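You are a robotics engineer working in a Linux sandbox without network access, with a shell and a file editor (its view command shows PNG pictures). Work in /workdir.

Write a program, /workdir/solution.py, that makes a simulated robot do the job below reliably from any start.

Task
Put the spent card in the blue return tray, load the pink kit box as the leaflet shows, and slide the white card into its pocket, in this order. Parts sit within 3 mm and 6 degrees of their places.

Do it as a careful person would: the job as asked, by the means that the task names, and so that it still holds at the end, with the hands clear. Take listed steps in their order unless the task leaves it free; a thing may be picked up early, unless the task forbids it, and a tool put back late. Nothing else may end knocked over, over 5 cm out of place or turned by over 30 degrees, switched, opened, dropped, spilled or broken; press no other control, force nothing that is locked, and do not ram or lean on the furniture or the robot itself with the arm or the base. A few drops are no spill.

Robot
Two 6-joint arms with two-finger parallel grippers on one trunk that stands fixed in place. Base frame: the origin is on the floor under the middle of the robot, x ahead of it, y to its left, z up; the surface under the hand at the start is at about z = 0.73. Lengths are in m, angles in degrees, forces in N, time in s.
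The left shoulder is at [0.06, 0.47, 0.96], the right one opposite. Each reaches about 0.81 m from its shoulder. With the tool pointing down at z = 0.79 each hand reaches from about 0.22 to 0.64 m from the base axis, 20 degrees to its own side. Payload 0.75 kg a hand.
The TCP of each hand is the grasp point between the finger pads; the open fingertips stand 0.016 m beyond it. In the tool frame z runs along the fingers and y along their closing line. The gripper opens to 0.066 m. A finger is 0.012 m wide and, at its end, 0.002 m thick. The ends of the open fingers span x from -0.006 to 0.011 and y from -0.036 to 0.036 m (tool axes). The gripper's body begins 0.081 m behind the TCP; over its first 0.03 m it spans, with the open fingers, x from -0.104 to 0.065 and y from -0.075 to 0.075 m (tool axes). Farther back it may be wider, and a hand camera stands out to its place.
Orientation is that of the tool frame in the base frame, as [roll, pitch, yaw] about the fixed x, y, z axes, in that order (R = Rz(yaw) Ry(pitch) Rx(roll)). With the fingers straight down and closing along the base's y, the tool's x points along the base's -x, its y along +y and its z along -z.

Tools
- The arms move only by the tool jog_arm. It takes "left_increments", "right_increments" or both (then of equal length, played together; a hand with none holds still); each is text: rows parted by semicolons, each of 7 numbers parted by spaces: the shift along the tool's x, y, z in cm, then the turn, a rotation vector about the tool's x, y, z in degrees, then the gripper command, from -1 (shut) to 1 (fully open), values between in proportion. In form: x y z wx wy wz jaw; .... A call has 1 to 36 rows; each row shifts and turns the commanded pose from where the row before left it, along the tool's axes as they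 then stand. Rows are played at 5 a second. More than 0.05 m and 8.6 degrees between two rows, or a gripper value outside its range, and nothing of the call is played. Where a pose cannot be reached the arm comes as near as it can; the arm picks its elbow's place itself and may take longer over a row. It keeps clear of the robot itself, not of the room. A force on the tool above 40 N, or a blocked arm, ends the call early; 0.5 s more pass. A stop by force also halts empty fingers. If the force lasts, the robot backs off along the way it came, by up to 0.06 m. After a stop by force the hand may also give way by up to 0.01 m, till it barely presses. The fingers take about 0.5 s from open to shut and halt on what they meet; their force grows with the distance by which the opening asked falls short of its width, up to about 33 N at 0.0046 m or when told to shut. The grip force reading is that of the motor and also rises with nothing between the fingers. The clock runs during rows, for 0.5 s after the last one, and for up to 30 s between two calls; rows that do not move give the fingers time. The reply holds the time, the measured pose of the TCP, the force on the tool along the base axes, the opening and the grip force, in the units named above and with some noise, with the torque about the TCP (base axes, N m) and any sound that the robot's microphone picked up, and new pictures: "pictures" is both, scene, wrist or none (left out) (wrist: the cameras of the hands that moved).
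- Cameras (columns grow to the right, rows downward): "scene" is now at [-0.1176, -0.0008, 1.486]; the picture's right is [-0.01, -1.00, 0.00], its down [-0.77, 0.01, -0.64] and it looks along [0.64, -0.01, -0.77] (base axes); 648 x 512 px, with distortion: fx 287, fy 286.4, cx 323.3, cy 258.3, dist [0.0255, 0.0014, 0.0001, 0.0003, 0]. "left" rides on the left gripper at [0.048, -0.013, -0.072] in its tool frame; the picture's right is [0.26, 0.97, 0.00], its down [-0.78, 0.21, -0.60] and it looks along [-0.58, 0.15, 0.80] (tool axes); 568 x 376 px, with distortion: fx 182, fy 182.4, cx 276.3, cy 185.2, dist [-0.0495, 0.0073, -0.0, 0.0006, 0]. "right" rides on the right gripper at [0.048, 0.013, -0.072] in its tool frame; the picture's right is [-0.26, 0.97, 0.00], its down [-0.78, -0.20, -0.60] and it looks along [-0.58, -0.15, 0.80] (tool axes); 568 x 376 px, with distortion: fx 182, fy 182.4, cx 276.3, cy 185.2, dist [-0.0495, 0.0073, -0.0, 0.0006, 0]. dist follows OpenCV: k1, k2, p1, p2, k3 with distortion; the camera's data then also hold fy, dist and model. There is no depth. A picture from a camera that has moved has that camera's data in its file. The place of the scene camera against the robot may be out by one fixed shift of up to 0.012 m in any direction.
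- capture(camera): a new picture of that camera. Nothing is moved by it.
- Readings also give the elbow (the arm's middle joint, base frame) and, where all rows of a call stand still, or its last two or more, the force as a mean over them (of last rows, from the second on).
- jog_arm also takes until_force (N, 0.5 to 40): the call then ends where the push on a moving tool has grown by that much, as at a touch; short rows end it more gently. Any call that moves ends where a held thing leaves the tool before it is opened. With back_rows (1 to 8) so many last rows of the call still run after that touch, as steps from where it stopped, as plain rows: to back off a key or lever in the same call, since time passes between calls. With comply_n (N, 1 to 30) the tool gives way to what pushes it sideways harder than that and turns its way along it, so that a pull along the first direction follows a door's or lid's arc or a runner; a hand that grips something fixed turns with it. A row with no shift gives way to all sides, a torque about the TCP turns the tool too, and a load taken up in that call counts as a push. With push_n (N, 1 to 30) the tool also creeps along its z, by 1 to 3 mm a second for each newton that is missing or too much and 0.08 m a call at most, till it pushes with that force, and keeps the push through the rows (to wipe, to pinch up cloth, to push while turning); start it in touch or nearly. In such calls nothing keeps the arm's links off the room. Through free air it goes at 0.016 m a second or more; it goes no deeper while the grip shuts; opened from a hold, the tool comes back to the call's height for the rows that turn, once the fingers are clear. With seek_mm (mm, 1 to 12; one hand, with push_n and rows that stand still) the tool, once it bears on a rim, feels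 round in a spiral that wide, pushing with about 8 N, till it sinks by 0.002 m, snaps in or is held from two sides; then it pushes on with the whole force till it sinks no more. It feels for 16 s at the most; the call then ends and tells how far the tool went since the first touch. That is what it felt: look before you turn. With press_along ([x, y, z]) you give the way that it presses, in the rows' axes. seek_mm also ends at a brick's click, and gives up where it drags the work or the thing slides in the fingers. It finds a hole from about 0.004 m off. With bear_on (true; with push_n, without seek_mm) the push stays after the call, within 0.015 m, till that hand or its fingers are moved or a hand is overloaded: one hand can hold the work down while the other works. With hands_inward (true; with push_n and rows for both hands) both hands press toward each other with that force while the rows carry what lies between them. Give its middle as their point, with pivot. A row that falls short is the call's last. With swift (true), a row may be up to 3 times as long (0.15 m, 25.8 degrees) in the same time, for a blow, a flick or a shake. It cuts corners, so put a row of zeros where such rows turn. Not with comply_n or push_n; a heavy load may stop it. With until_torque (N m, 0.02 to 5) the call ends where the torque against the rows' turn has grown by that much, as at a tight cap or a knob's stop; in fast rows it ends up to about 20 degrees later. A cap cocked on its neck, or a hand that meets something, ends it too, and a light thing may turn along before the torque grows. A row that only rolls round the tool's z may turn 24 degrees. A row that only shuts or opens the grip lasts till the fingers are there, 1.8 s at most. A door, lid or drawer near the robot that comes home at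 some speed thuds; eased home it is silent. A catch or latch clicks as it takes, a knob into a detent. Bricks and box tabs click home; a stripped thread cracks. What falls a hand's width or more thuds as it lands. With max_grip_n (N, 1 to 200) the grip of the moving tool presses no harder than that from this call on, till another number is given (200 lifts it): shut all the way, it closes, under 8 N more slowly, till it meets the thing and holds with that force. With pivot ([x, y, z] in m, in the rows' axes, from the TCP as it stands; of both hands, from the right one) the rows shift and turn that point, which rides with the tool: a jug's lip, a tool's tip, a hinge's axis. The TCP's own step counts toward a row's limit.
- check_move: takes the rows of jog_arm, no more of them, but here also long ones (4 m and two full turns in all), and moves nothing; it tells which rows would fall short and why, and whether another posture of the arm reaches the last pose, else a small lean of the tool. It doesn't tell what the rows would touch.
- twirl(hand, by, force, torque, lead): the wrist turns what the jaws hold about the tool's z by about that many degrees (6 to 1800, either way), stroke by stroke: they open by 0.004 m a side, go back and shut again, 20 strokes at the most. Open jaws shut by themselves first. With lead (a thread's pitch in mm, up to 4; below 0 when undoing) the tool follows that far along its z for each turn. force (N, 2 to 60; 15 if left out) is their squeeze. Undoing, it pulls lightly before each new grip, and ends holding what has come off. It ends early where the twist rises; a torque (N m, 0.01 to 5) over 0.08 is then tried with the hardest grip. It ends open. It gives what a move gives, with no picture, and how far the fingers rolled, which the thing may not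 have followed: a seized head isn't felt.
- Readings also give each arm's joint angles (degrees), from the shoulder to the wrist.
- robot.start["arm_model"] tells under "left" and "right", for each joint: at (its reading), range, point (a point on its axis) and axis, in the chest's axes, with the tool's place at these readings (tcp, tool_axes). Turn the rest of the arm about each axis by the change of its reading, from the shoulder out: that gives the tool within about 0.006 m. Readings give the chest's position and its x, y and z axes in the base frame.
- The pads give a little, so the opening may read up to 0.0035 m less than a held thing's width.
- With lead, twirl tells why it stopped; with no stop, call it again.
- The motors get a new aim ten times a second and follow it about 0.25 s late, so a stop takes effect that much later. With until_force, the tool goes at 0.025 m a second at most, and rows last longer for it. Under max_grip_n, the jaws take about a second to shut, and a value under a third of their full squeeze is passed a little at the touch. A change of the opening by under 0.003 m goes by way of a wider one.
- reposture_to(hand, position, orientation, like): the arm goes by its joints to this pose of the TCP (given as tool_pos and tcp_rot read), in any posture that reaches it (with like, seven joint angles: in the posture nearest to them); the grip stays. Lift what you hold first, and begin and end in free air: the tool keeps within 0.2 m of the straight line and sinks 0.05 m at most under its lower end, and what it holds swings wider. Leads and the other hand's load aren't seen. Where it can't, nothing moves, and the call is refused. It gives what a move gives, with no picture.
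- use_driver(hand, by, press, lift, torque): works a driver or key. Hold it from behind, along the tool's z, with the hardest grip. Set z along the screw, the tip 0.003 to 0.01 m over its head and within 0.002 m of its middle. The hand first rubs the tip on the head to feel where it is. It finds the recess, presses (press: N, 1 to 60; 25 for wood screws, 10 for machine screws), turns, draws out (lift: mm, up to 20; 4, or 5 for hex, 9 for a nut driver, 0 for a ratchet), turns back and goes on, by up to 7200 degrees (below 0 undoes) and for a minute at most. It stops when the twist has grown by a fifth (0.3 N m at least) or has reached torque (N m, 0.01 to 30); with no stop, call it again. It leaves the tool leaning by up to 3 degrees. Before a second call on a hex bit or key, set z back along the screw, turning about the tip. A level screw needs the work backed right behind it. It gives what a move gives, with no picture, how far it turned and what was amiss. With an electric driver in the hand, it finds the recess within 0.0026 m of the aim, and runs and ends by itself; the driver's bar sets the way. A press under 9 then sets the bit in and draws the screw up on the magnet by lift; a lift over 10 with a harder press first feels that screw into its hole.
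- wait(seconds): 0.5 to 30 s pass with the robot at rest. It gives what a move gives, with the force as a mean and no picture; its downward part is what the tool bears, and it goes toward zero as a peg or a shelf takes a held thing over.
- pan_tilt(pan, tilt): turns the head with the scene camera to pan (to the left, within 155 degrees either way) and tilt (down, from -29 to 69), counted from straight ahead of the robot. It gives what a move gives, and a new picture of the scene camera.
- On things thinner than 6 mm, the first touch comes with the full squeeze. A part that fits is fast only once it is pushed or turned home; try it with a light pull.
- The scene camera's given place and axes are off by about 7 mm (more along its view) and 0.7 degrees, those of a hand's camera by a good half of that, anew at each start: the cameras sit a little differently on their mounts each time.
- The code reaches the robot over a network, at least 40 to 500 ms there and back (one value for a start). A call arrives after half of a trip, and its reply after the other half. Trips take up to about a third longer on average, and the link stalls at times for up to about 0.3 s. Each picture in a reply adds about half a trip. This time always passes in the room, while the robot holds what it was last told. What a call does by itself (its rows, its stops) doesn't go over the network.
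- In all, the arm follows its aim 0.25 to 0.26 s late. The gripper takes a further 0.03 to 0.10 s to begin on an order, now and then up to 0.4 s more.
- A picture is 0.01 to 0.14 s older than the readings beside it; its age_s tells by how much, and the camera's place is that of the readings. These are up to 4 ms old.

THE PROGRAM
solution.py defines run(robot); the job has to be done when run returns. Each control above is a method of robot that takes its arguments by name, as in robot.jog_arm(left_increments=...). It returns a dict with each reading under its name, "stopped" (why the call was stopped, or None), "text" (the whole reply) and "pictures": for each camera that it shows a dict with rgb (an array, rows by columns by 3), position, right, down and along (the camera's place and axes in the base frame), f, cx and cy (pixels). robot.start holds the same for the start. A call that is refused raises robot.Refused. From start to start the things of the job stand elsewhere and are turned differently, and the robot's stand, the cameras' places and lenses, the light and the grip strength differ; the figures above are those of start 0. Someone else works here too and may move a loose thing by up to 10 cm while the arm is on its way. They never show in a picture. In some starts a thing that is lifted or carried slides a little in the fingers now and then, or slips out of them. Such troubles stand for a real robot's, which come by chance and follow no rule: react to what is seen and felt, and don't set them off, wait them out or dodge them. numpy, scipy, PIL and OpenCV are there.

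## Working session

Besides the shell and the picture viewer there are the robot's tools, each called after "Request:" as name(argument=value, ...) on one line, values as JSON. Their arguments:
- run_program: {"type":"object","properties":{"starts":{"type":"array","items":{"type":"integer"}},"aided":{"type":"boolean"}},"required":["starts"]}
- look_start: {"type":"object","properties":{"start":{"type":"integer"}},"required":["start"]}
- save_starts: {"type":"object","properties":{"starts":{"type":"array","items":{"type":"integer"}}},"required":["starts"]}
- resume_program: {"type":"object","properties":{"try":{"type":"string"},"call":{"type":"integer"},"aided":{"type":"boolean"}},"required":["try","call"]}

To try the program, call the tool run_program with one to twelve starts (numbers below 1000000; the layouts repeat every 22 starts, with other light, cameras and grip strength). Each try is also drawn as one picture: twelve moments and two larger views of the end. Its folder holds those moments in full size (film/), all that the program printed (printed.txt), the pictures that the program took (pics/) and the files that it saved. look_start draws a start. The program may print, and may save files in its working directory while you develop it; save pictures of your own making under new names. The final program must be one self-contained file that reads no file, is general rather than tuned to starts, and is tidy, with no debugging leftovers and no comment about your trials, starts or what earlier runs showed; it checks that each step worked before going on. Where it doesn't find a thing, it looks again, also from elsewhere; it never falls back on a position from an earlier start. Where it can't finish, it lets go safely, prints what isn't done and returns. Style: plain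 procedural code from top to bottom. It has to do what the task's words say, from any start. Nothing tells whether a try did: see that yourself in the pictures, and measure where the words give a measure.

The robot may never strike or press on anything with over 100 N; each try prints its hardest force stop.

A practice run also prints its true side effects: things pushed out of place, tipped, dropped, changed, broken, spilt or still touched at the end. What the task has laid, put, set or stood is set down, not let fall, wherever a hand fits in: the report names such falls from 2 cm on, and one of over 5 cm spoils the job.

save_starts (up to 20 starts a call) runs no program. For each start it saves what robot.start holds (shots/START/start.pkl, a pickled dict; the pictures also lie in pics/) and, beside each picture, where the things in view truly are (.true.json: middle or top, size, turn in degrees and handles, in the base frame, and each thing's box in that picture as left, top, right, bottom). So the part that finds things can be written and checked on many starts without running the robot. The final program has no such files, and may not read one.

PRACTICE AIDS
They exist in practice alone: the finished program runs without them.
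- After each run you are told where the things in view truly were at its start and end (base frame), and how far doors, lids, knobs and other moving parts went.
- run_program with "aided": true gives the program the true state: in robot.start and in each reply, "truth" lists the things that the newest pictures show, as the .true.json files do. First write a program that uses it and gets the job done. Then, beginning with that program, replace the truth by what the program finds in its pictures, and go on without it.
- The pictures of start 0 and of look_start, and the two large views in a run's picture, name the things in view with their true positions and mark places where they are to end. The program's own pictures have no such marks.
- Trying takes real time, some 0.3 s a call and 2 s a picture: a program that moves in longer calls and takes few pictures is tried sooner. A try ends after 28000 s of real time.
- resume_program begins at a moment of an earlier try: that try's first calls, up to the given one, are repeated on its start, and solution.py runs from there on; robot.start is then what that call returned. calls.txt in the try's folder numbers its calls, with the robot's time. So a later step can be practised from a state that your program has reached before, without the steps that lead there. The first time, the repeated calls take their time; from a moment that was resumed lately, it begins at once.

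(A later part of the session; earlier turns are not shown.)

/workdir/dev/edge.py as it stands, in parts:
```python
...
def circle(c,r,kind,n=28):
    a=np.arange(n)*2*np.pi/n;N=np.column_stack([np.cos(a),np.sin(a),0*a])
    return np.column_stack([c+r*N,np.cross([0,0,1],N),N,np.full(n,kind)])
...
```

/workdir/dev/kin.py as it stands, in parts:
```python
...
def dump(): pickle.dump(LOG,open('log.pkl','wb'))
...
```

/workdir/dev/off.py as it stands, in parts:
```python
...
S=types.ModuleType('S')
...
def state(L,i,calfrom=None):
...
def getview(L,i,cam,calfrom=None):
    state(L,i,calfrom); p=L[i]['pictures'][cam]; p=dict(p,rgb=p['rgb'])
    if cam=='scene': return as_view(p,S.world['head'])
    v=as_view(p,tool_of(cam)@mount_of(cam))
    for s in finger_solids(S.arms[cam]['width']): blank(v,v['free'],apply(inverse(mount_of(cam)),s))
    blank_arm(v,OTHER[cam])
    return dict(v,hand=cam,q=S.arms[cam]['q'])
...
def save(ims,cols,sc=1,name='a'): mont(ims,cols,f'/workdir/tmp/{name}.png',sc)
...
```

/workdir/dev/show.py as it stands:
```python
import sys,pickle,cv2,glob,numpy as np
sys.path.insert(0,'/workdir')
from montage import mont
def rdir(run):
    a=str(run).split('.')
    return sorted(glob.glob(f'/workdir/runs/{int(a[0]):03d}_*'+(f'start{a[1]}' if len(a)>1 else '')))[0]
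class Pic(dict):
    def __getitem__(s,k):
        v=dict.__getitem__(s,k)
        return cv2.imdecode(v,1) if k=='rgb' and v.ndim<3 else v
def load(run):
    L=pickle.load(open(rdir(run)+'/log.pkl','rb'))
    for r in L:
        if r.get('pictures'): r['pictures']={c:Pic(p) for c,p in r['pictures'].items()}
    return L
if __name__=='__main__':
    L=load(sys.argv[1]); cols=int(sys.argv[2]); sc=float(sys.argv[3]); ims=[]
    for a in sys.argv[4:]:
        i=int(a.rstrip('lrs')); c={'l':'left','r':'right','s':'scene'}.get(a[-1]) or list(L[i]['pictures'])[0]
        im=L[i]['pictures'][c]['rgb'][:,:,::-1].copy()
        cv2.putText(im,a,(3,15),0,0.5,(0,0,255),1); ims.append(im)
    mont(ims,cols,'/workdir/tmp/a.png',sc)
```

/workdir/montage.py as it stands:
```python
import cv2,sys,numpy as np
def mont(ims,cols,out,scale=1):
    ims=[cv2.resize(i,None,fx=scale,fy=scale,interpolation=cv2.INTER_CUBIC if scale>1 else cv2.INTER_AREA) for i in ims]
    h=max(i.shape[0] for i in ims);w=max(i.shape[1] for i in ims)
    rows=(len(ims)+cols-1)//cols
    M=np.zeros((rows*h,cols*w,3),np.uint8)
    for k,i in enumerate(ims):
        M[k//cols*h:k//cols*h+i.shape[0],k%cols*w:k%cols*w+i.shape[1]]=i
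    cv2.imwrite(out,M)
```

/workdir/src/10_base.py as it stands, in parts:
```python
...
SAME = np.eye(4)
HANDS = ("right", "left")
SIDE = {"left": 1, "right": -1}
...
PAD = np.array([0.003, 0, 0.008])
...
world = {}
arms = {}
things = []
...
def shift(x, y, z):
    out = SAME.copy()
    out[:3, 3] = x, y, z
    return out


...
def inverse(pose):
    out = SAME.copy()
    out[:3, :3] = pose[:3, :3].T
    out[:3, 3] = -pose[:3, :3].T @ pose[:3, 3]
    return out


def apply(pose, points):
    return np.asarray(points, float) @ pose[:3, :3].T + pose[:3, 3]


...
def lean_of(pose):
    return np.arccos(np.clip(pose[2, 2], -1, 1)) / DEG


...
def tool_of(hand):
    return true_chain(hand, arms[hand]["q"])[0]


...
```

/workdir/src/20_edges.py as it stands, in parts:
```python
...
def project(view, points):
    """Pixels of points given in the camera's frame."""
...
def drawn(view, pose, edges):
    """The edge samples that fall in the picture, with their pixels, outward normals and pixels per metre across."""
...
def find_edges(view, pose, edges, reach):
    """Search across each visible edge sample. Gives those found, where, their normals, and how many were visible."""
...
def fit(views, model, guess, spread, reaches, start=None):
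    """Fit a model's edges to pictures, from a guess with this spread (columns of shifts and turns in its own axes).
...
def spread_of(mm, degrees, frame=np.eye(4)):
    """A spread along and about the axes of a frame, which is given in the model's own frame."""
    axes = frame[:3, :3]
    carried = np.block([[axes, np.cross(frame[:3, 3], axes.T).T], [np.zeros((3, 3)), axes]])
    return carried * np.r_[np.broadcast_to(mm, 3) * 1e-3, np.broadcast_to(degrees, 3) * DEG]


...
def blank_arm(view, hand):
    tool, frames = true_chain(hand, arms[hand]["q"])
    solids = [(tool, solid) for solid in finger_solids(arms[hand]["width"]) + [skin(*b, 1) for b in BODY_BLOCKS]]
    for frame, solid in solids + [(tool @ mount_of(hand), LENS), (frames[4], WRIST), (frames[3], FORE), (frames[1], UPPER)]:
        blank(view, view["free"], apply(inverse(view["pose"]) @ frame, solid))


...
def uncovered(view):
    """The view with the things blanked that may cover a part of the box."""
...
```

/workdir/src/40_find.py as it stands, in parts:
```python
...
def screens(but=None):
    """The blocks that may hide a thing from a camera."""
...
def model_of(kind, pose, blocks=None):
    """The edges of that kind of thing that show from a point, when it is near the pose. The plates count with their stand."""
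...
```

```bash
cd /workdir && cat > dev/dv.py <<'E'
import sys,pickle,numpy as np
sys.path.insert(0,'dev')
from off import *
np.set_printoptions(precision=1)
for name in sys.argv[1:]:
    L=pickle.load(open(f'runs/{name}/log.pkl','rb'))
    box=None; row=[]
    for i,r in enumerate(L[:-1]):
        T=r.get('truth') or []
        for t in T:
            if t['name']=='kit box': box=t
        if not r.get('pictures') or box is None: continue
        B=np.r_[np.array(box['centre'][:2])+[.0055,0],.73]
        cur=[t for t in L[i+1].get('things',[]) if t['kind']=='divider' and (t['at']=='hand' or 'check_seat' in r['tag'] and abs(t['pose'][1,3])<.1)]
        if not cur or 'put' not in r['tag']:
            if row: print(name,' '.join(row)); row=[]
            continue
        if L[i+1]['call']=='capture': continue
        th=cur[0]
        if th['at']=='hand':
            hand=th['hand']; S.world.update(base=L[i+1]['base'])
            S.arms[hand]=dict(shoulder=np.array([0.06,0.47*SIDE[hand],0.96]),cal=L[i+1]['cal'][hand][0],mount=L[i+1]['cal'][hand][1])
            state(L,i); P=S.tool_of(hand)@th['pose']; side=np.sign(P[1,3])
            if not row: g=apply(inverse(th['pose']),PAD); row.append(f"{hand} y{side:+.0f} padx {apply(S.tool_of(hand),PAD)[0]*1e3:.0f} tilt {180-lean_of(S.tool_of(hand)):.0f} [{i}]")
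        elif row: P=min((t['pose'] for t in cur),key=lambda p:abs(p[1,3]-side*.055))
        else: continue
        c=apply(P,(0,0,.048))
        d=[np.array(t['centre'])-B for k in (i,i-1,i-2) for t in L[k].get('truth') or [] if t['name']=='divider' and L[k]['call']=='capture']
        d=[p for p in d if abs(p[1]-c[1])<.03]
        if d and abs(c[1])<.1: row.append(f"| z{(c[2]-.122)*1e3:.0f} e{c[0]*1e3:+.1f} t{d[0][0]*1e3:+.1f}")
E
export OPENBLAS_NUM_THREADS=1; python3 dev/dv.py 031_start152 031_start162 031_start164 031_start165 028_start144 028_start141 028_start143 026_start131 026_start128
```

```text
031_start152 left y-1 padx -97 tilt 25 [415] | z139 e+0.3 t-1.5 | z123 e-2.2 t-4.5 | z107 e-0.6 t-2.5 | z86 e-2.2 t-3.5 | z34 e-0.2 t-1.5
031_start152 left y+1 padx -35 tilt 18 [465] | z142 e-1.5 t-3.5 | z124 e-0.1 t-2.5 | z108 e-0.6 t-2.5 | z86 e-0.8 t-2.5 | z35 e+1.7 t-0.5 | z20 e+0.5 t-1.5
031_start162 right y-1 padx -99 tilt 26 [422] | z138 e-2.2 t-3.5 | z122 e+0.6 t-1.5 | z108 e+0.6 t-1.5 | z87 e+1.1 t-0.5 | z37 e+0.4 t-1.5 | z20 e+0.1 t-1.5
031_start162 left y+1 padx -74 tilt 23 [472] | z139 e+0.9 t-0.5 | z122 e-0.3 t-1.5 | z106 e-0.0 t-0.5 | z85 e+0.2 t-0.5 | z36 e+0.5 t-0.5 | z17 e+0.6 t-0.5 | z11 e+1.4 t-0.5 | z38 e+0.4 t-1.5 | z19 e-0.6 t-2.5
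031_start164 right y-1 padx -95 tilt 24 [379] | z141 e+1.0 t-0.5 | z120 e-1.5 t-3.5 | z110 e-0.2 t-1.5 | z81 e-0.7 t-2.5 | z39 e-2.3 t-3.5 | z18 e-1.9 t-2.5
031_start164 left y+1 padx -49 tilt 20 [434] | z134 e+1.3 t+0.5 | z119 e-2.5 t-3.5 | z110 e+1.2 t+0.5 | z84 e-0.1 t-0.5 | z41 e-0.7 t-1.5 | z12 e+0.4 t-0.5
031_start165 left y-1 padx -96 tilt 25 [381] | z147 e-0.3 t-0.5 | z122 e-1.2 t-1.5 | z108 e-1.3 t-1.5 | z80 e-1.2 t-1.5 | z37 e-1.3 t-1.5
031_start165 left y+1 padx -29 tilt 10 [430] | z140 e+3.3 t+1.5 | z121 e-0.2 t-1.5 | z111 e+1.5 t+0.5 | z85 e-0.7 t-2.5 | z38 e+1.1 t-1.5 | z18 e+0.9 t-1.5
028_start144 right y-1 padx -96 tilt 25 [431] | z138 e-1.5 t-2.5 | z120 e-0.2 t-0.5 | z111 e+0.1 t-0.5 | z83 e-1.4 t-2.5 | z40 e+0.2 t-0.5 | z15 e-0.8 t-1.5
028_start144 left y+1 padx -95 tilt 16 [481] | z142 e-0.2 t-1.5 | z122 e+0.2 t-1.5 | z111 e+0.4 t-0.5 | z84 e+0.2 t-1.5 | z36 e-0.1 t-2.5 | z31 e+2.5 t+0.5 | z36 e+0.3 t-1.5 | z11 e-1.9 t-3.5 | z32 e-2.0 t-3.5 | z7 e+0.5 t-1.5 | z38 e+3.1 t+1.5 | z18 e+2.4 t+0.5 | z6 e+1.5 t-0.5 | z44 e+2.5 t+1.5 | z19 e+1.8 t+0.5
028_start141 left y-1 padx -81 tilt 31 [489] | z143 e-8.3 t-8.5 | z120 e-1.0 t-1.5 | z112 e-3.7 t-3.5 | z87 e+2.8 t+3.5 | z33 e-1.0 t-1.5 | z15 e+0.5 t+0.5
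028_start141 left y+1 padx -1 tilt 16 [542] | z142 e-0.1 t-0.5 | z123 e-2.6 t-2.5 | z110 e+0.4 t+0.5 | z83 e+0.0 t-0.5 | z42 e-1.2 t-1.5 | z15 e+3.1 t+2.5 | z-0 e-1.1 t-1.5 | z42 e-0.1 t+0.5 | z15 e+0.3 t+1.5 | z44 e+2.0 t+3.5 | z16 e+2.2 t+2.5
028_start143 left y-1 padx -76 tilt 32 [338] | z145 e+0.0 t-0.5 | z124 e-0.8 t-1.5 | z107 e-0.5 t-1.5 | z86 e-0.3 t-1.5 | z38 e-1.0 t-2.5 | z30 e+1.0 t+0.5 | z40 e+0.5 t-0.5 | z30 e+1.9 t+1.5 | z39 e+0.9 t+0.5 | z15 e+1.6 t+0.5
028_start143 left y+1 padx -26 tilt 9 [412] | z138 e+6.7 t+4.5 | z120 e-0.3 t-2.5 | z110 e-0.4 t-2.5 | z85 e+0.8 t-1.5 | z38 e-0.9 t-3.5 | z25 e+1.2 t-1.5 | z37 e-1.9 t-4.5 | z32 e+2.7 t-0.5 | z41 e+0.2 t-2.5 | z32 e+2.7 t-0.5 | z40 e+0.1 t-2.5 | z17 e-0.3 t-2.5
026_start131 right y-1 padx -78 tilt 23 [526] | z136 e-2.9 t-3.5 | z123 e-0.6 t-1.5 | z108 e+0.1 t-0.5 | z86 e+0.2 t-0.5 | z42 e+0.8 t-0.5 | z17 e+0.1 t-0.5
026_start131 left y+1 padx -76 tilt 24 [578] | z136 e-3.0 t-3.5 | z124 e-0.4 t-0.5 | z110 e+0.8 t+0.5 | z86 e-0.7 t-1.5 | z41 e+0.5 t-0.5 | z17 e+1.7 t+0.5
026_start128 left y-1 padx -99 tilt 45 [443] | z144 e-4.4 t-4.5 | z120 e-0.1 t-0.5 | z109 e+0.0 t-0.5 | z85 e-0.1 t-0.5 | z37 e-0.6 t-0.5
026_start128 left y+1 padx -74 tilt 24 [489] | z137 e+0.5 t+1.5 | z122 e+0.5 t+0.5 | z109 e-0.0 t+0.5 | z83 e+1.0 t+1.5 | z41 e-0.5 t+0.5 | z15 e-1.2 t-0.5
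```

```bash
cd /workdir && sed -n '61,140p;234,302p;354,400p' src/20_edges.py; sed -n 22,45p src/10_base.py
```

```text
def edge_strength(kind, colours, line_width):
    """How well each place along the search lines looks like an edge of that kind."""
    red, green, blue = colours.transpose(2, 0, 1)
    light = colours.mean(2) + 12
    tint = np.ptp(colours, axis=2) / light

    def inside(a, n=5):
        return np.roll(a, n, 1)

    def outside(a, n=6):
        return np.roll(a, -n, 1)

    def slope(a):
        return gaussian_filter1d(a, 1.6, axis=1, order=1)

    if kind == PINK:
        pink = np.minimum(red - green, 2 * (blue - green) + (red - green) / 4) / light
        plain = (outside(pink) < 0.15) & (outside(tint) < 0.45) & (outside(light) > 37)
        return -slope(red - green) / inside(light) * (inside(pink) > 0.3) * plain / 0.04
    if kind == SLOT:
        half = np.clip(np.round(line_width), 1, 14).astype(int)[:, None]
        at, row, last = np.arange(light.shape[1]), np.arange(len(light))[:, None], light.shape[1] - 1
        total = np.cumsum(light, 1)
        a, b = np.clip(at - half, 1, last), np.clip(at + half, 0, last)
        middle = (total[row, b] - total[row, a - 1]) / (b - a + 1)
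        a, b = np.clip(at - half - 3, 0, last), np.clip(at + half + 3, 0, last)
        banks = (light[row, a] + light[row, b]) / 2
        even = (np.abs(light[row, a] - light[row, b]) < 0.4 * banks) & (tint[row, a] < 0.45) & (tint[row, b] < 0.45)
        return (1 - middle / banks) * even / 0.18
    if kind == NEST:
        return slope(light) / outside(light, 4) * (outside(tint, 4) < 0.45) * (inside(tint, 4) < 0.55) / 0.012
    if kind == DARK:
        return slope(light) / (inside(light) + 8) * (inside(light, 9) < 125) / 0.05
    if kind == BLUE:
        return -slope(blue - red) / inside(light) * (inside(blue - red) > 0.4 * inside(light)) / 0.04
    if kind == YELLOW:
        return -slope(green - blue) / inside(light) * (inside(green - blue) > 0.25 * inside(light)) / 0.025
    return np.sqrt((slope(colours) ** 2).mean(2)) / (inside(light, 3) + outside(light, 3)) * 2 / 0.015


def drawn(view, pose, edges):
    """The edge samples that fall in the picture, with their pixels, outward normals and pixels per metre across."""
    relative = inverse(view["pose"]) @ pose
    points = apply(relative, edges[:, :3])
    uv = project(view, points)
    along = project(view, apply(relative, edges[:, :3] + 1e-4 * edges[:, 3:6])) - uv
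    out = project(view, apply(relative, edges[:, :3] + 1e-4 * edges[:, 6:9])) - uv
    normal = unit(along[:, ::-1] * [1, -1])
    scale = (normal * out).sum(1) * 1e4
    normal *= np.sign(scale)[:, None]
    seen = (points[:, 2] > 0.02) & (np.hypot(points[:, 0], points[:, 1]) < 2.3 * points[:, 2])
    if seen.any():
        seen &= look_up(view["free"], np.stack([uv - 2 * normal, uv + 2 * normal], 1)).min(1) > 0.99
    return edges[seen], uv[seen], normal[seen], np.abs(scale[seen])


def find_edges(view, pose, edges, reach):
    """Search across each visible edge sample. Gives those found, where, their normals, and how many were visible."""
    edges, uv, normal, scale = drawn(view, pose, edges)
    if not len(edges):
        return edges, uv, normal, 0
    steps = np.arange(-np.ceil(reach) - 8, np.ceil(reach) + 8.1, 0.5)
    lines = uv[:, None] + steps[:, None] * normal[:, None]
    colours = sum(look_up(view["image"], lines + k * normal[:, None, ::-1] * [1, -1]) for k in (-1, 0, 1)) / 3
    free = look_up(view["free"], lines) > 0.99
    strength = np.zeros(free.shape)
    for kind in np.unique(edges[:, 9]):
        rows = edges[:, 9] == kind
        strength[rows] = edge_strength(kind, colours[rows], scale[rows] * 0.005)
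    strength = np.maximum(strength, 0) * (free & np.roll(free, 3, 1) & np.roll(free, -3, 1))
    before, after = np.roll(strength, 1, 1), np.roll(strength, -1, 1)
    peaks = (strength > 1) & (strength >= before) & (strength >= after) & (np.abs(steps) <= reach)
    merit = peaks * np.sqrt(strength) * (1 - 0.5 * (steps / reach) ** 2)
    best, row = merit.argmax(1), np.arange(len(edges))
    a, b, c = before[row, best], strength[row, best], after[row, best]
    offset = steps[best] + 0.25 * (a - c) / np.minimum(a - 2 * b + c, -1e-6)
    found = merit[row, best] > 0
    return edges[found], (uv + offset[:, None] * normal)[found], normal[found], len(edges)


def calibrate(hand, play=0.07):
    """Find the arm's joint errors, its place and its camera's mount from its sights of box and fingers.

    play is how many degrees a joint may be off in any one sight. Gives the covariance of the result.
    """
    arm = arms[hand]
    for _ in range(4):
        normal = np.linalg.inv(arm["doubt"])
        pull = normal @ (arm["prior"] - arm["cal"])
        for sight in arm["sights"]:
            slope, info = np.zeros((6, 27)), sight["info"]
            if sight["q"] is None:
                camera = mount_of(hand)
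                slope[:, 21:] = np.eye(6)
            else:
                tool, frames = true_chain(hand, sight["q"])
                camera, joints = tool @ mount_of(hand), joint_twists(frames, np.zeros(3))
                slope[:3, :3] = np.eye(3)
                slope[:, 3:21] = np.hstack([joints, joints * np.sin(sight["q"]), joints * np.cos(sight["q"])])
                slope[:3, 21:24] = slope[3:, 24:] = tool[:3, :3]
                slope[:3, 24:] = np.cross(tool[:3, 3], tool[:3, :3].T).T
                info = info @ np.linalg.inv(np.eye(6) + joints @ joints.T * (play * DEG) ** 2 @ info)
            miss = untwist(sight["camera"] @ inverse(camera))
            if arm["settled"]:
                info = info / (1 + miss @ info @ miss / 60)
            normal += slope.T @ info @ slope
            pull += slope.T @ info @ miss
        arm["cal"] = arm["cal"] + np.linalg.solve(normal, pull)
    return np.linalg.inv(normal)


def carry_over(hand):
    """Sum up the sights so far. The box stands loose, so it may be nudged before the next one."""
    arm, nudge = arms[hand], np.zeros((27, 3))
    x, y, _ = apply(root_of(hand), arm["shoulder"])
    nudge[:4] = np.array([[1, 0, -y], [0, 1, x], [0, 0, 0], [0, 0, 1]]) * (0.001, 0.001, 0.15 * DEG)
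    doubt = calibrate(hand) + nudge @ nudge.T
    arm.update(prior=arm["cal"], doubt=doubt, sights=[])


def blank_arm(view, hand):
    tool, frames = true_chain(hand, arms[hand]["q"])
    solids = [(tool, solid) for solid in finger_solids(arms[hand]["width"]) + [skin(*b, 1) for b in BODY_BLOCKS]]
    for frame, solid in solids + [(tool @ mount_of(hand), LENS), (frames[4], WRIST), (frames[3], FORE), (frames[1], UPPER)]:
        blank(view, view["free"], apply(inverse(view["pose"]) @ frame, solid))


def hand_view(hand):
    """A picture from a hand's camera, with its fingers and the other arm blanked."""
    picture = note(world["robot"].capture(camera=hand))["pictures"][hand]
    view = as_view(picture, tool_of(hand) @ mount_of(hand))
    for solid in finger_solids(arms[hand]["width"]):
        blank(view, view["free"], apply(inverse(mount_of(hand)), solid))
    blank_arm(view, OTHER[hand])
    return dict(view, hand=hand, q=arms[hand]["q"])


def sight_fingers(hand, view):
    """Find where the camera sits on the hand from the outline of the open fingers."""
    own = as_view(view, mount_of(hand))
    starts = [np.zeros(3)] + [0.006 * s * axis for s in (1, -1) for axis in np.eye(3)]
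    fits = [fit([own], finger_edges, shift(*s), spread_of(6, 0.3), (16, 11, 7, 4, 2.5, 2)) for s in starts]
    best = max(fits, key=lambda f: f["good"])
    if best["share"] > 0.6:
        arms[hand]["sights"].append(dict(q=None, camera=inverse(best["pose"]) @ own["pose"], info=best["info"]))
        calibrate(hand)
    return best["share"] > 0.6


def find_box():
    """Find the box with the head's camera, which fixes the frame that all else is given in."""
    for pan, tilt in ((0, 50), (15, 45), (-15, 55)):
        picture = note(world["robot"].pan_tilt(pan=pan, tilt=tilt))["pictures"]["scene"]
        view = as_view(picture, camera_pose(picture))
        red, green, blue = view["image"].transpose(2, 0, 1)
        pink = np.minimum(red - green, 2 * (blue - green) + (red - green) / 4) > 0.3 * (view["image"].mean(2) + 12)
        count, labels, stats, _ = cv2.connectedComponentsWithStats(cv2.erode(pink.astype(np.uint8), np.ones((2, 2))))
        if count < 2:
            continue
        rows, columns = np.nonzero(labels == 1 + stats[1:, cv2.CC_STAT_AREA].argmax())
        table = 0.73
        outline = on_level(view, np.column_stack([columns, rows]), table + RIM)
        guess = shift(np.percentile(outline[:, 0], 99.5) - OUTER[0], np.percentile(outline[:, 1], [0.5, 99.5]).mean(), table)
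        fits = [fit([view], box_edges, guess @ shift(x, 0, 0) @ turn("z", yaw), spread_of(20, (1, 1, 6)), (9, 6, 4, 2.5, 2))
                for x in (0, -0.02) for yaw in (0, 8, -8)]
        found = max(fits, key=lambda f: f["good"])
        if found["share"] > 0.5:
            world["base"] = inverse(shift(*found["pose"][:2, 3], table) @ turn("z", yaw_of(found["pose"])))
            world["head"] = inverse(found["pose"]) @ view["pose"]
            return dict(view, pose=world["head"])
    raise Trouble("the kit box is not in sight")


def head_view():
    """A picture from the head with the arms blanked. It shows if the box has been nudged."""
    view = as_view(note(world["robot"].capture(camera="scene"))["pictures"]["scene"], world["head"])
    for hand in HANDS:
        blank_arm(view, hand)
    found = fit([uncovered(view)], box_edges, SAME, spread_of((1, 1, 0.01), (0.01, 0.01, 0.15)), (3, 2))
    if found["share"] > 0.5:
        world["head"] = view["pose"] = inverse(found["pose"]) @ view["pose"]
    return view


UPPER_ARM = np.array([0.05955, 0, 0.3])
FOREARM, HAND, REACH = 0.3, 0.1997, 0.603
JOINT_LOW = np.array([-130, -80, 12, -168, 8, -170]) * DEG
JOINT_HIGH = np.array([130, 69.5, 165, 168, 122, 170]) * DEG
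OPEN = 0.066
PAD = np.array([0.003, 0, 0.008])

# The box.
RIM, FOAM, SLOT_FLOOR = 0.187, 0.1056, 0.074
POCKET = (-0.152, 0, 0.14)
OUTER, RIM_INNER, INNER = (0.1486, 0.198), (0.1364, 0.182), (0.1328, 0.173)
SLOTS = (0.055, -0.055)
NESTS = {"pin": [(0.07, 0.11), (0, 0.11), (-0.07, 0.11)],
         "stopper": [(0.07, 0), (0, 0), (-0.07, 0)],
         "bump stop": [(0.04, -0.11), (-0.04, -0.11)]}
NEST_FLOOR = {"pin": 0.094, "stopper": 0.097, "bump stop": 0.094}
NEST_RADIUS = {"pin": 0.0158, "stopper": 0.0149, "bump stop": 0.0209}

world = {}
arms = {}
things = []
DICE = np.random.default_rng(0)
```

```bash
cd /workdir && cat dev/show.py | head -20; cat > dev/dv2.py <<'E'
"""collect the views of dividers at the slots, with the true offset"""
import sys,pickle,numpy as np,glob
sys.path.insert(0,'dev')
from off import *
NOM={'flanged pin':[(x,.11) for x in(-.07,0,.07)],'hex stopper':[(x,0) for x in(-.07,0,.07)],'bump stop':[(x,-.11) for x in(-.04,.04)]}
out=[]
for f in sorted(glob.glob('runs/02[68]*/log.pkl')+glob.glob('runs/031*/log.pkl')):
    name=f.split('/')[1]; L=pickle.load(open(f,'rb'))
    if not L[0].get('truth'): continue
    box=None; seen={}
    for i,r in enumerate(L[:-1]):
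        T=r.get('truth') or []
        for t in T:
            if t['name']=='kit box': box=np.array(t['centre'][:2])+[.0057,0]
            if t['name'] in NOM and box is not None and 'centre' in t:
                d=np.array(t['centre'][:2])-np.array(NOM[t['name']]); j=np.linalg.norm(d-box,axis=1).argmin()
                if np.linalg.norm(d[j]-box)<.005: seen[t['name'],j]=(d[j],NOM[t['name']][j])
        if r['call']!='capture' or 'put' not in r['tag']: continue
        k=next(k for k in range(i+1,len(L)) if L[k]['call']!='capture') if any(x['call']!='capture' for x in L[i+1:]) else len(L)-1
        held=[t for t in L[k]['things'] if t['kind']=='divider' and t['at']=='hand']
        if held: state(L,i); P=S.tool_of(held[0]['hand'])@held[0]['pose']; side=np.sign(P[1,3]); hand=held[0]['hand']; last=i
        elif 'check_seat' in r['tag'] and any(t['kind']=='divider' and t['at']=='rest' and abs(t['pose'][1,3])<.1 for t in r['things']):
            P=min((t['pose'] for t in L[k]['things'] if t['kind']=='divider'),key=lambda p:abs(p[1,3]-side*.055))
        else: continue
        if abs(P[1,3])>.1 or P[2,3]>.125: continue
        D=np.array([v[0][0] for v in seen.values()]); Y=np.array([v[1][1] for v in seen.values()])
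        x0=np.polyval(np.polyfit(Y,D,1),side*.055)*.8+.2*box[0]
        d=[t['centre'][0]-x0 for j in (i,i-1,i+1) for t in L[j].get('truth') or [] if t['name']=='divider' and abs(t['centre'][1]-box[1]-side*.055)<.03]
        if not d: continue
        cam=r['args']['camera']; r['pictures'][cam]=p=dict(r['pictures'][cam]); jpg=p['rgb']; p['rgb']=cv2.imdecode(jpg,1)
        v=getview(L,i,cam)
        if cam=='scene':
            for h in HANDS: blank_arm(v,h)
        v={a:b for a,b in v.items() if a not in('image','rgb')}; v['jpg']=jpg; v['free']=cv2.imencode('.png',(v['free']*255).astype(np.uint8))[1]
        th=[dict(kind=t['kind'],at='goal',pose=t['pose']) for t in L[k]['things'] if t['at']!='hand' and not(t['kind']=='divider' and abs(t['pose'][1,3]-side*.055)<.02)]
        out.append(dict(name=name,i=i,held=bool(held),who='scene' if cam=='scene' else 'own' if cam==hand else 'helper',cam=cam,side=side,P=P,true=d[0],view=v,things=th))
pickle.dump(out,open('/tmp/dv.pkl','wb')); print(len(out))
E
export OPENBLAS_NUM_THREADS=1; time python3 dev/dv2.py; sed -n '227,232p' src/20_edges.py
```

```text
import sys,pickle,cv2,glob,numpy as np
sys.path.insert(0,'/workdir')
from montage import mont
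def rdir(run):
    a=str(run).split('.')
    return sorted(glob.glob(f'/workdir/runs/{int(a[0]):03d}_*'+(f'start{a[1]}' if len(a)>1 else '')))[0]
class Pic(dict):
    def __getitem__(s,k):
        v=dict.__getitem__(s,k)
        return cv2.imdecode(v,1) if k=='rgb' and v.ndim<3 else v
def load(run):
    L=pickle.load(open(rdir(run)+'/log.pkl','rb'))
    for r in L:
        if r.get('pictures'): r['pictures']={c:Pic(p) for c,p in r['pictures'].items()}
    return L
if __name__=='__main__':
    L=load(sys.argv[1]); cols=int(sys.argv[2]); sc=float(sys.argv[3]); ims=[]
    for a in sys.argv[4:]:
        i=int(a.rstrip('lrs')); c={'l':'left','r':'right','s':'scene'}.get(a[-1]) or list(L[i]['pictures'])[0]
        im=L[i]['pictures'][c]['rgb'][:,:,::-1].copy()
647
def as_view(picture, pose):
    image = picture["rgb"].astype(np.float32)
    free = np.zeros(image.shape[:2], np.float32)
    free[2:-2, 2:-2] = 1
    return dict(picture, image=image, free=free, pose=pose)

real	1m15.482s
user	1m14.872s
sys	0m0.477s
```

```bash
cd /workdir && cat > dev/dv3.py <<'E'
import sys,pickle,numpy as np,itertools
sys.path.insert(0,'dev')
from off import *
S.dbg=lambda *a:None
D=pickle.load(open('/tmp/dv.pkl','rb'))
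G=[]
for d in D:
    if G and G[-1][-1]['name']==d['name'] and d['i']-G[-1][-1]['i']==1: G[-1].append(d)
    else: G.append([d])
def V(d):
    v=d['view']; rgb=cv2.imdecode(v['jpg'],1); return dict(v,rgb=rgb,image=rgb.astype(np.float32),free=cv2.imdecode(v['free'],0).astype(np.float32)/255)
def cx(P): return apply(P,(0,0,.048))[0]
if __name__=='__main__':
  res={}
  for n,g in enumerate(G):
    nxt=G[n+1] if n+1<len(G) else None
    if g[0]['held'] and not(nxt and not nxt[0]['held']): continue
    S.things[:]=g[0]['things']; vs={d['who']:V(d) for d in g}; P=g[-1]['P']; true=np.mean([d['true'] for d in g])
    res.setdefault((g[0]['held'],'logged'),[]).append(cx(P)-true)
    for combo in (('own',),('helper',),('scene',),('own','helper')):
        if all(c in vs for c in combo):
            f=S.fit([vs[c] for c in combo],S.model_of('divider',P,S.screens()),P,spread_of((4,1,3),(1.5,1.5,.5)),(4,3,2,2))
            res.setdefault((g[0]['held'],combo),[]).append(cx(f['pose'])-true)
  for k,v in res.items():
    v=np.array(v)*1e3; print(k,len(v),'mean %.2f sd %.2f'%(v.mean(),v.std()),np.percentile(v,[0,5,50,95,100]))
E
export OPENBLAS_NUM_THREADS=1; time python3 dev/dv3.py; cat > /tmp/v.py <<'E'
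import sys; sys.path.insert(0,'dev')
from dv3 import *
ims=[]
R=[g for g in G if not g[0]['held']]
for g in R[2:60:10]:
    for d in g[:2]:
        v=V(d); S.things[:]=d['things']; P=d['P']
        e,uv,_,_=S.drawn(v,P,S.model_of('divider',P,S.screens())(apply(inverse(P),v['pose'][:3,3])))
        im=v['rgb'][:,:,::-1].copy()
        for u in uv[::2]: cv2.circle(im,tuple(u.round().astype(int)),0,(0,255,0),-1)
        cv2.putText(im,f"{d['name']} {d['who']} {d['side']}",(5,15),0,.5,(0,255,255),1); ims.append(im)
save(ims,3,.9)
E
python3 /tmp/v.py
```

```text
(True, 'logged') 62 mean 0.96 sd 0.79 [-0.88 -0.58  0.98  2.26  2.65]
(True, ('own',)) 62 mean 0.83 sd 0.90 [-1.16 -0.83  0.88  2.23  3.08]
(True, ('helper',)) 62 mean 0.93 sd 0.73 [-0.82 -0.56  1.02  2.08  2.48]
(True, ('scene',)) 62 mean 0.95 sd 0.78 [-0.94 -0.61  0.98  2.21  2.53]
(True, ('own', 'helper')) 62 mean 0.95 sd 0.79 [-0.85 -0.73  0.97  2.23  2.66]
(False, 'logged') 72 mean 0.98 sd 0.94 [-2.28 -0.63  1.09  2.51  2.83]
(False, ('own',)) 67 mean 0.94 sd 0.88 [-1.54 -0.33  1.    2.44  2.84]
(False, ('helper',)) 67 mean 0.71 sd 0.96 [-2.36 -0.9   0.85  1.85  2.89]
(False, ('own', 'helper')) 62 mean 0.73 sd 1.23 [-3.59 -1.98  1.    2.27  2.73]
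real	0m4.791s
user	0m4.635s
sys	0m0.101s
```

View /workdir/tmp/a.png

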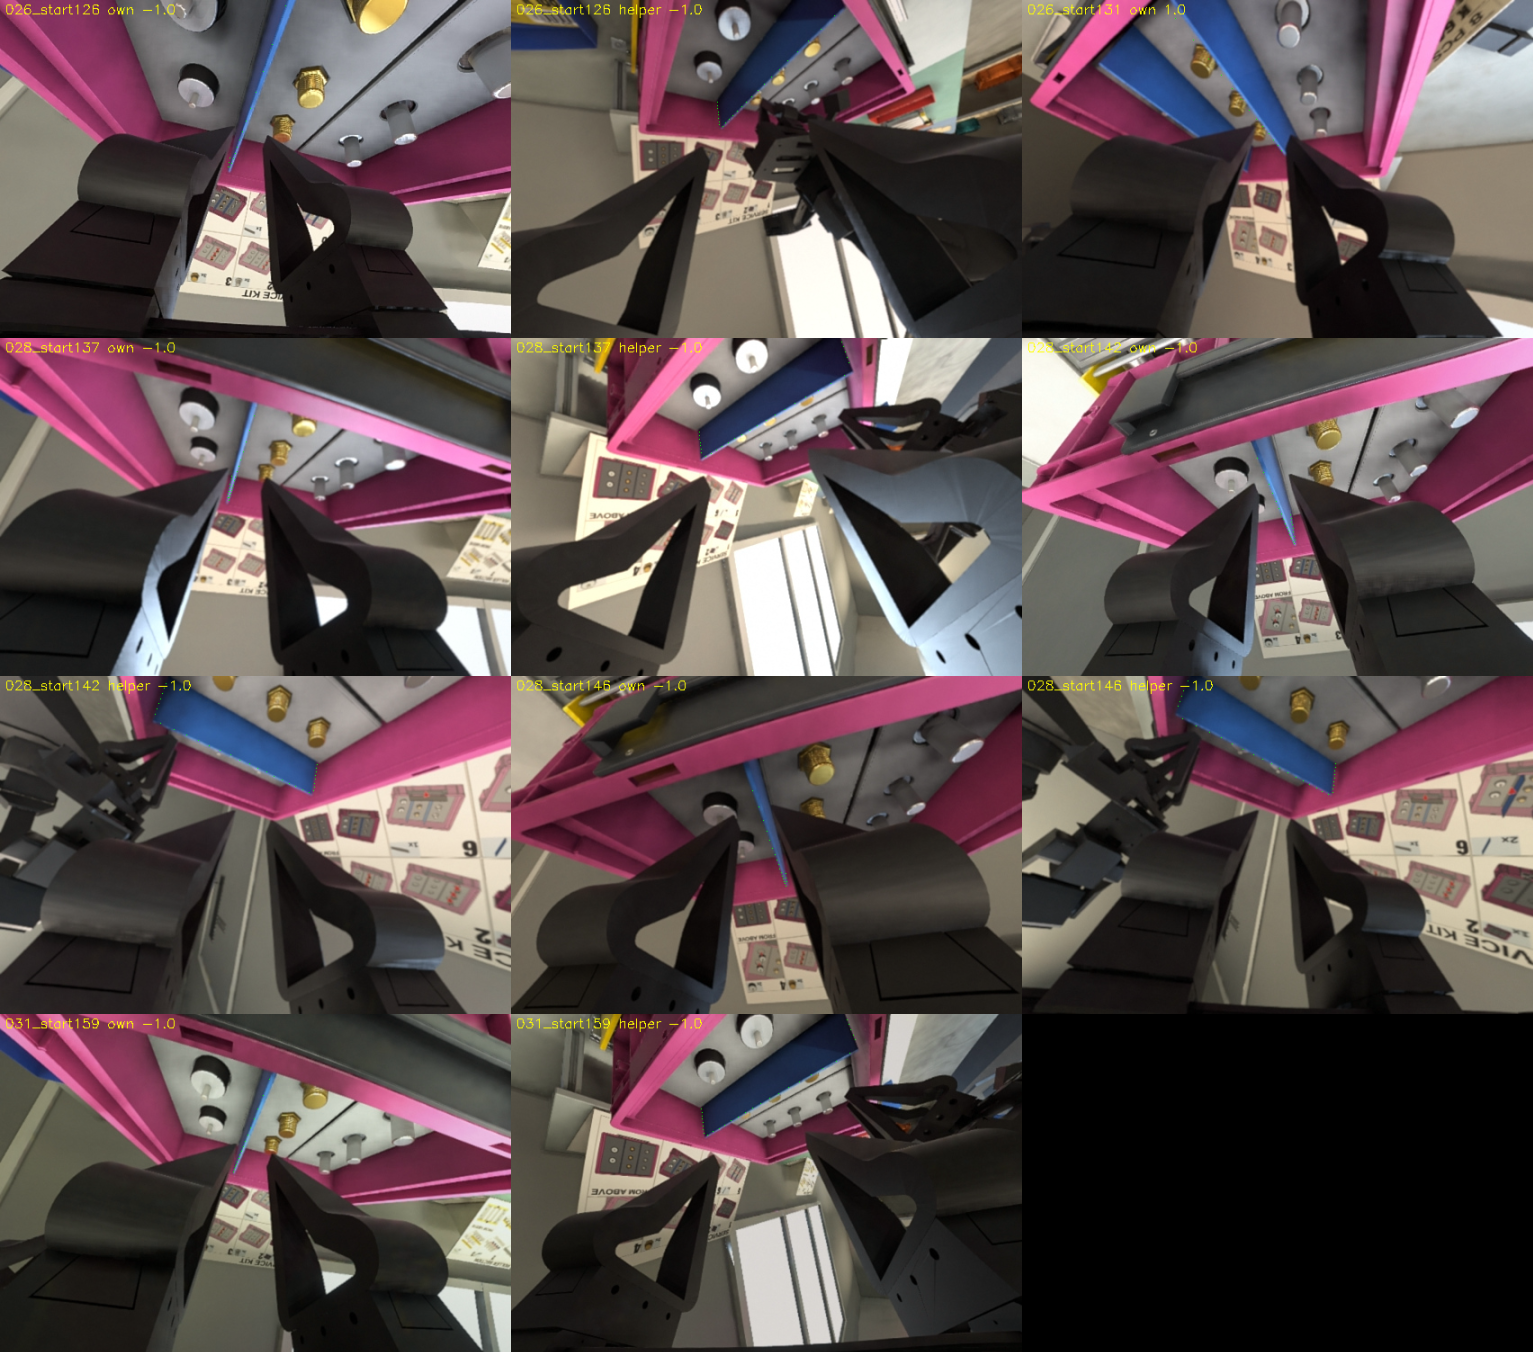

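```bash
cd /workdir && cat > /tmp/v2.py <<'E'
import sys; sys.path.insert(0,'dev')
from dv3 import *
res={}
for n,g in enumerate(G):
    nxt=G[n+1] if n+1<len(G) else None
    if g[0]['held'] and not(nxt and not nxt[0]['held']): continue
    for d in g:
        if d['who']!='helper': continue
        S.things[:]=d['things']; v=V(d); P=d['P']; true=np.mean([d['true'] for d in g])
        S.things.append(dict(kind='divider',at='goal',pose=P)); u=S.uncovered(v); S.things.pop()
        f=S.fit([u],S.box_edges,SAME,spread_of(2.5,.5),(4,2.5,2)); v2=dict(v,pose=inverse(f['pose'])@v['pose'])
        m0=S.model_of('divider',P,S.screens())
        for vn,vv in (('cal',v),('fit',v2)):
          for kind in (S.ANY,S.BLUE):
            for end in (1,-1,0):
                def m(eye,reach=None):
                    e=m0(eye); x=apply(P,e[:,:3])[:,0]; isend=np.abs(e[:,5])>.9
                    e[isend,9]=kind
                    return e[~(isend&(x*end<0))]
                f=S.fit([vv],m,P,spread_of((4,.5,.5 if not d['held'] else 2),(1.5,.2 if not d['held'] else 1,.2)),(4,3,2,2))
                e=S.find_edges(vv,f['pose'],m(apply(inverse(P),vv['pose'][:3,3])),2)[0]
                if (np.abs(e[:,5])>.9).sum()>=5: res.setdefault((d['held'],vn,kind,end),[]).append(cx(f['pose'])-true)
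for k,v in sorted(res.items()):
    v=np.array(v)*1e3; print(k,len(v),'mean %.2f sd %.2f'%(v.mean(),v.std()),np.percentile(v,[0,5,50,95,100]))
E
export OPENBLAS_NUM_THREADS=1; python3 /tmp/v2.py
```

```text
(False, 'cal', 4, -1) 54 mean 1.30 sd 0.67 [-0.07  0.25  1.34  2.53  2.92]
(False, 'cal', 4, 0) 66 mean 0.61 sd 1.54 [-5.59 -2.73  1.03  2.42  2.89]
(False, 'cal', 4, 1) 64 mean -0.61 sd 1.57 [-5.59 -2.74 -0.62  2.05  3.68]
(False, 'cal', 6, -1) 54 mean 1.22 sd 0.67 [-0.08  0.14  1.19  2.55  2.84]
(False, 'cal', 6, 0) 66 mean 0.73 sd 1.13 [-3.17 -1.48  0.91  2.41  3.12]
(False, 'cal', 6, 1) 64 mean -0.40 sd 1.36 [-3.17 -2.41 -0.49  1.98  3.68]
(False, 'fit', 4, -1) 54 mean 1.17 sd 0.69 [-0.15  0.13  1.19  2.34  2.74]
(False, 'fit', 4, 0) 66 mean 0.52 sd 1.46 [-5.76 -2.7   0.83  2.11  2.69]
(False, 'fit', 4, 1) 64 mean -0.53 sd 1.69 [-5.76 -2.75 -0.73  2.31  4.11]
(False, 'fit', 6, -1) 54 mean 1.09 sd 0.68 [-0.19  0.05  1.06  2.3   2.65]
(False, 'fit', 6, 0) 66 mean 0.64 sd 1.04 [-2.81 -1.35  0.76  2.07  2.59]
(False, 'fit', 6, 1) 64 mean -0.32 sd 1.49 [-2.81 -2.41 -0.6   2.24  4.17]
(True, 'cal', 4, -1) 52 mean 1.30 sd 0.71 [-0.87  0.33  1.31  2.53  3.02]
(True, 'cal', 4, 0) 62 mean 1.01 sd 0.86 [-1.59 -0.8   1.11  2.27  2.61]
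(True, 'cal', 4, 1) 59 mean 0.94 sd 0.92 [-1.59 -0.82  0.99  2.29  2.72]
(True, 'cal', 6, -1) 52 mean 1.21 sd 0.69 [-0.81  0.31  1.14  2.46  2.84]
(True, 'cal', 6, 0) 62 mean 0.98 sd 0.76 [-0.79 -0.55  1.05  2.12  2.53]
(True, 'cal', 6, 1) 59 mean 0.99 sd 0.81 [-0.72 -0.27  1.01  2.47  2.76]
(True, 'fit', 4, -1) 52 mean 1.27 sd 0.83 [-2.12  0.36  1.35  2.56  3.2 ]
(True, 'fit', 4, 0) 62 mean 0.90 sd 1.30 [-3.4  -2.14  1.23  2.43  2.91]
(True, 'fit', 4, 1) 59 mean 1.18 sd 1.48 [-3.4  -2.07  1.28  3.28  3.76]
(True, 'fit', 6, -1) 52 mean 1.18 sd 0.81 [-2.06  0.32  1.3   2.53  3.02]
(True, 'fit', 6, 0) 62 mean 0.85 sd 1.21 [-3.35 -2.23  1.12  2.31  2.75]
(True, 'fit', 6, 1) 59 mean 1.22 sd 1.44 [-3.35 -1.88  1.38  3.31  3.82]
```

```bash
cd /workdir && cat > /tmp/v3.py <<'E'
import sys; sys.path.insert(0,'dev')
from dv3 import *
acc={1:[],-1:[]}
for n,g in enumerate(G):
    for d in g:
        if d['who']!='helper': continue
        S.things[:]=d['things']; v=V(d); P=d['P']; true=np.mean([d['true'] for d in g])
        P=shift(true-cx(P),0,0)@P
        m0=S.model_of('divider',P,S.screens()); e=m0(apply(inverse(P),v['pose'][:3,3])); e=e[np.abs(e[:,5])>.9]
        if not len(e): continue
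        e,uv,nrm,_=S.find_edges(v,P,e,4)
        if not len(e): continue
        e2,uv0,n0,sc=S.drawn(v,P,e)
        if len(e2)!=len(e): continue
        rel=inverse(v['pose'])@P
        k=((S.project(v,apply(rel,e[:,:3]+np.sign(e[:,:1])*[1e-3,0,0]))-uv0)*n0).sum(1)
        off=((uv-uv0)*n0).sum(1)
        for a,o,kk in zip(e,off,k): acc[int(np.sign(apply(P,a[:3])[0]))].append((a[2],o,kk,d['held']))
for s in acc:
    A=np.array(acc[s]); print('end',s,len(A),'px/mm',np.percentile(A[:,2],[5,50,95]))
    for z in np.arange(0,.096,.012):
        m=(A[:,0]>=z)&(A[:,0]<z+.012)
        if m.sum()>5: print('  z',round(z*1e3),m.sum(),'px %.2f  mm %.2f'%(np.median(A[m,1]),np.median(A[m,1]/A[m,2])))
    for lo,hi in((0,.3),(.3,.5),(.5,.7),(.7,.9),(.9,1.2),(1.2,3)):
        m=(A[:,2]>=lo)&(A[:,2]<hi)
        if m.sum()>5: print('  k',lo,m.sum(),'px %.2f  mm %.2f'%(np.median(A[m,1]),np.median(A[m,1]/A[m,2])))
E
export OPENBLAS_NUM_THREADS=1; python3 /tmp/v3.py; sed -n 60,175p src/50_grasps.py
```

```text
end 1 4398 px/mm [0.25 0.42 0.47]
  z 0 183 px 0.42  mm 1.09
  z 12 421 px 0.38  mm 0.99
  z 24 518 px 0.33  mm 0.82
  z 36 663 px 0.28  mm 0.70
  z 48 867 px 0.25  mm 0.61
  z 60 650 px 0.18  mm 0.44
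  z 72 661 px 0.10  mm 0.25
  z 84 435 px 0.03  mm 0.08
  k 0 640 px -0.15  mm -0.60
  k 0.3 3744 px 0.32  mm 0.76
  k 0.5 14 px -0.04  mm -0.07
end -1 3007 px/mm [1.05 1.16 1.37]
  z 0 68 px -1.49  mm -1.32
  z 12 186 px -1.56  mm -1.42
  z 24 265 px -1.45  mm -1.29
  z 36 359 px -1.44  mm -1.27
  z 48 641 px -1.33  mm -1.15
  z 60 547 px -1.14  mm -0.98
  z 72 588 px -0.86  mm -0.71
  z 84 353 px -0.83  mm -0.66
  k 0.9 2256 px -1.35  mm -1.18
  k 1.2 751 px -0.50  mm -0.39

def best_tool(grasp, place, blocks, slack):
    """The merit of the best tool pose that has the thing at the place, and that pose. The ways up and back count too.

    With slack, a pose will do that is very close to the blocks or leaves no room above.
    """
    hand = grasp["hand"]
    if place["at"] == "hand":
        others_half = block((-1, -0.5, 0), (1, 0.008, 1), shift(0, place["border"], 0) @ turn("z", 90 - 90 * SIDE[hand]))
        blocks = stacked(list(zip(*blocks)) + [others_half])
    tools = place["pose"] @ SPINS[::SYMMETRY[grasp["kind"]]] @ inverse(grasp["pose"])
    q, reached = postures(hand, np.array([tools, shift(0, 0, place["lift"] * (not slack)) @ tools, drawn_back(tools, grasp["back"])]))
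    ease = np.where(reached.all(0) & (tools[:, 2, 2] < 0.1), np.minimum(comfort(q[0]), comfort(q[1])), NO_GOOD)
    best, least = (NO_GOOD / 2, None), -0.004 if slack else 0.0025
    for k in np.argsort(-ease):
        if ease[k] <= best[0]:
            break
        gap = 0.012
        for posture in q[:, k]:
            if gap > least:
                gap = clearance(hand, posture, grasp["opening"], blocks, None, 2.5, gap)
        merit = ease[k] - ((0.012 - gap) * 330) ** 2
        if gap > least and merit > best[0]:
            best = merit, tools[k]
    return best if best[1] is not None else (NO_GOOD, None)


def place_of(thing):
    if thing["at"] == "hand":
        return dict(pose=pose_of(thing), lift=0, at="hand", giver=thing["hand"], border=thing.get("border", 0))
    over_rim = (RIM + 0.012 - thing["pose"][2, 3]) * (thing["kind"] not in NESTS and at_box(thing))
    return dict(pose=thing["pose"], lift=max(LIFTS[thing["kind"]], over_rim), at=thing["at"])


def lying(kind, heading):
    return turn("z", heading) @ turn("y", LYING[kind]) @ turn("z", 30)


def resting(kind, attitude, point):
    """The pose of a part in this attitude with its middle over the point and its lowest edge at the point's level."""
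    lowest = min(z * attitude[2, 2] - radius * np.sin(lean_of(attitude) * DEG) for radius, *ends in PIECES[kind] for z in ends)
    return shift(*(point - np.r_[attitude[:2, 2] * SIZES[kind][2] / 2, lowest])) @ attitude


def meeting_pose():
    return world["base"] @ shift(0.35, 0, 1.0) @ turn("z", 90)


def spots_for(kind, fallen):
    """Where a thing may change hands or be gripped anew: the air for plates, else free places on the insert or the table.

    In the air, each hand keeps to its side of a border. Places near the table's edge count for less.
    """
    if kind not in NESTS:
        ways = list(itertools.product((0, 0.02, 0.04), (0, 15, -15, 30, -30))) if fallen else [(0, 0)]
        return [dict(pose=meeting_pose() @ turn("y", tip), lift=0, at="hand", giver=hand, cost=40 * more + abs(tip) / 15,
                     border=meeting_pose()[1, 3] - SIDE[hand] * more) for hand in HANDS for more, tip in ways]
    points = [(x, y, 0.003) for x in (-0.065, -0.125) for y in (-0.33, -0.4)] + [(-0.23, y, 0) for y in (-0.35, -0.43, -0.51)]
    points += [(-0.228, y, 0) for y in (0, 0.06, -0.06, 0.12, -0.12, 0.18, -0.18, -0.26, 0.28)]
    points += [(x, y, FOAM) for x in (-0.035, 0.035, -0.07, 0) for y in SLOTS]
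    taken = [middle_of(t)[:2] for t in things if t["at"] == "rest"]
    points = [np.array(p) for p in points if all(np.linalg.norm(p[:2] - other) > 0.06 for other in taken)]
    poses = [shift(*p) for p in points]
    if fallen:
        poses += [resting(kind, lying(kind, heading), p) for p in points[:1] + [p for p in points if abs(p[1]) < 0.07][:2]
                  for heading in range(0, 360, 60)]
    return [dict(pose=pose, lift=0.025, at="rest", cost=4 * (pose[0, 3] < -0.18)) for pose in poses]


def ends_at(goal, held):
    """The poses in which a thing may be let go at the goal. At the end of its reach, a hand may lean it its way."""
    if goal["kind"] == "spent card":
        return [dict(goal, pose=goal["pose"] @ turn("x", lean), lean=lean, cost=0.6 * lean) for lean in (0, 5, 10)]
    ends = [dict(goal, pose=shift(0, 0, short) @ goal["pose"], lift=goal["lift"] - short, short=short, cost=cost)
            for short, cost in SHORT[goal["kind"]].items()]
    hands, leans = ([held["hand"]], (2, 4, 7)) if held else (HANDS, (4,))
    for end, hand, lean in itertools.product(ends * (goal["kind"] in NESTS), hands, leans):
        heading = turn("z", heading_to(hand, goal["pose"][:3, 3]))
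        ends.append(dict(end, pose=end["pose"] @ heading @ turn("y", -lean) @ heading.T, giver=hand, cost=end["cost"] + lean))
    return ends


def plan(choice, goal, fallen, slack=False):
    """The first leg of the best way to the goal for one of these things, or None.

    It gives the thing, the grasp, the tool's pose and where the leg ends. For a thing that is best carried on
    as it is held, the grasp is the thing itself and the pose is that at the leg's end.
    """
    kind, held = goal["kind"], choice[0] if choice[0]["at"] == "hand" else None
    goals = ends_at(goal, held)
    # Where the hand does not fit over a plate, the closing fingers may lean it over in its slot.
    leans = (0, 13, -13) if fallen and kind not in NESTS and not held else (0,)
    places = [dict(place_of(thing), pose=pose_of(thing) @ turn("x", lean)) for lean in leans for thing in choice]
    choice, places = choice * len(leans), places + goals + spots_for(kind, fallen)
    blocks = [obstacles(None, [thing]) for thing in choice] + [obstacles(None, [held])] * len(places)
    grasps, memo = grasps_of(kind, fallen), {}
    offered = held and np.linalg.norm(pose_of(held)[:3, 3] - meeting_pose()[:3, 3]) < 0.04

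    def tool_at(g, p):
        if (g, p) not in memo:
            memo[g, p] = best_tool(grasps[g], places[p], blocks[p], slack)
        return memo[g, p]

    def leg(a, b, least):
        best = least, None, None
        if held and a == 0 and places[b].get("giver", held["hand"]) == held["hand"]:
            merit, tool = best_tool(held, places[b], blocks[b], True)
            if merit > least:
                best = merit, held, tool
        for g, grasp in enumerate(grasps if a or offered or not held else []):
            if -grasp["cost"] <= best[0]:
                break
            if (places[a].get("giver") != grasp["hand"] and places[b].get("giver", grasp["hand"]) == grasp["hand"]
                    and tool_at(g, b)[0] - grasp["cost"] > best[0]):
                merit = tool_at(g, a)[0] + tool_at(g, b)[0] - grasp["cost"]
                if merit > best[0]:
```

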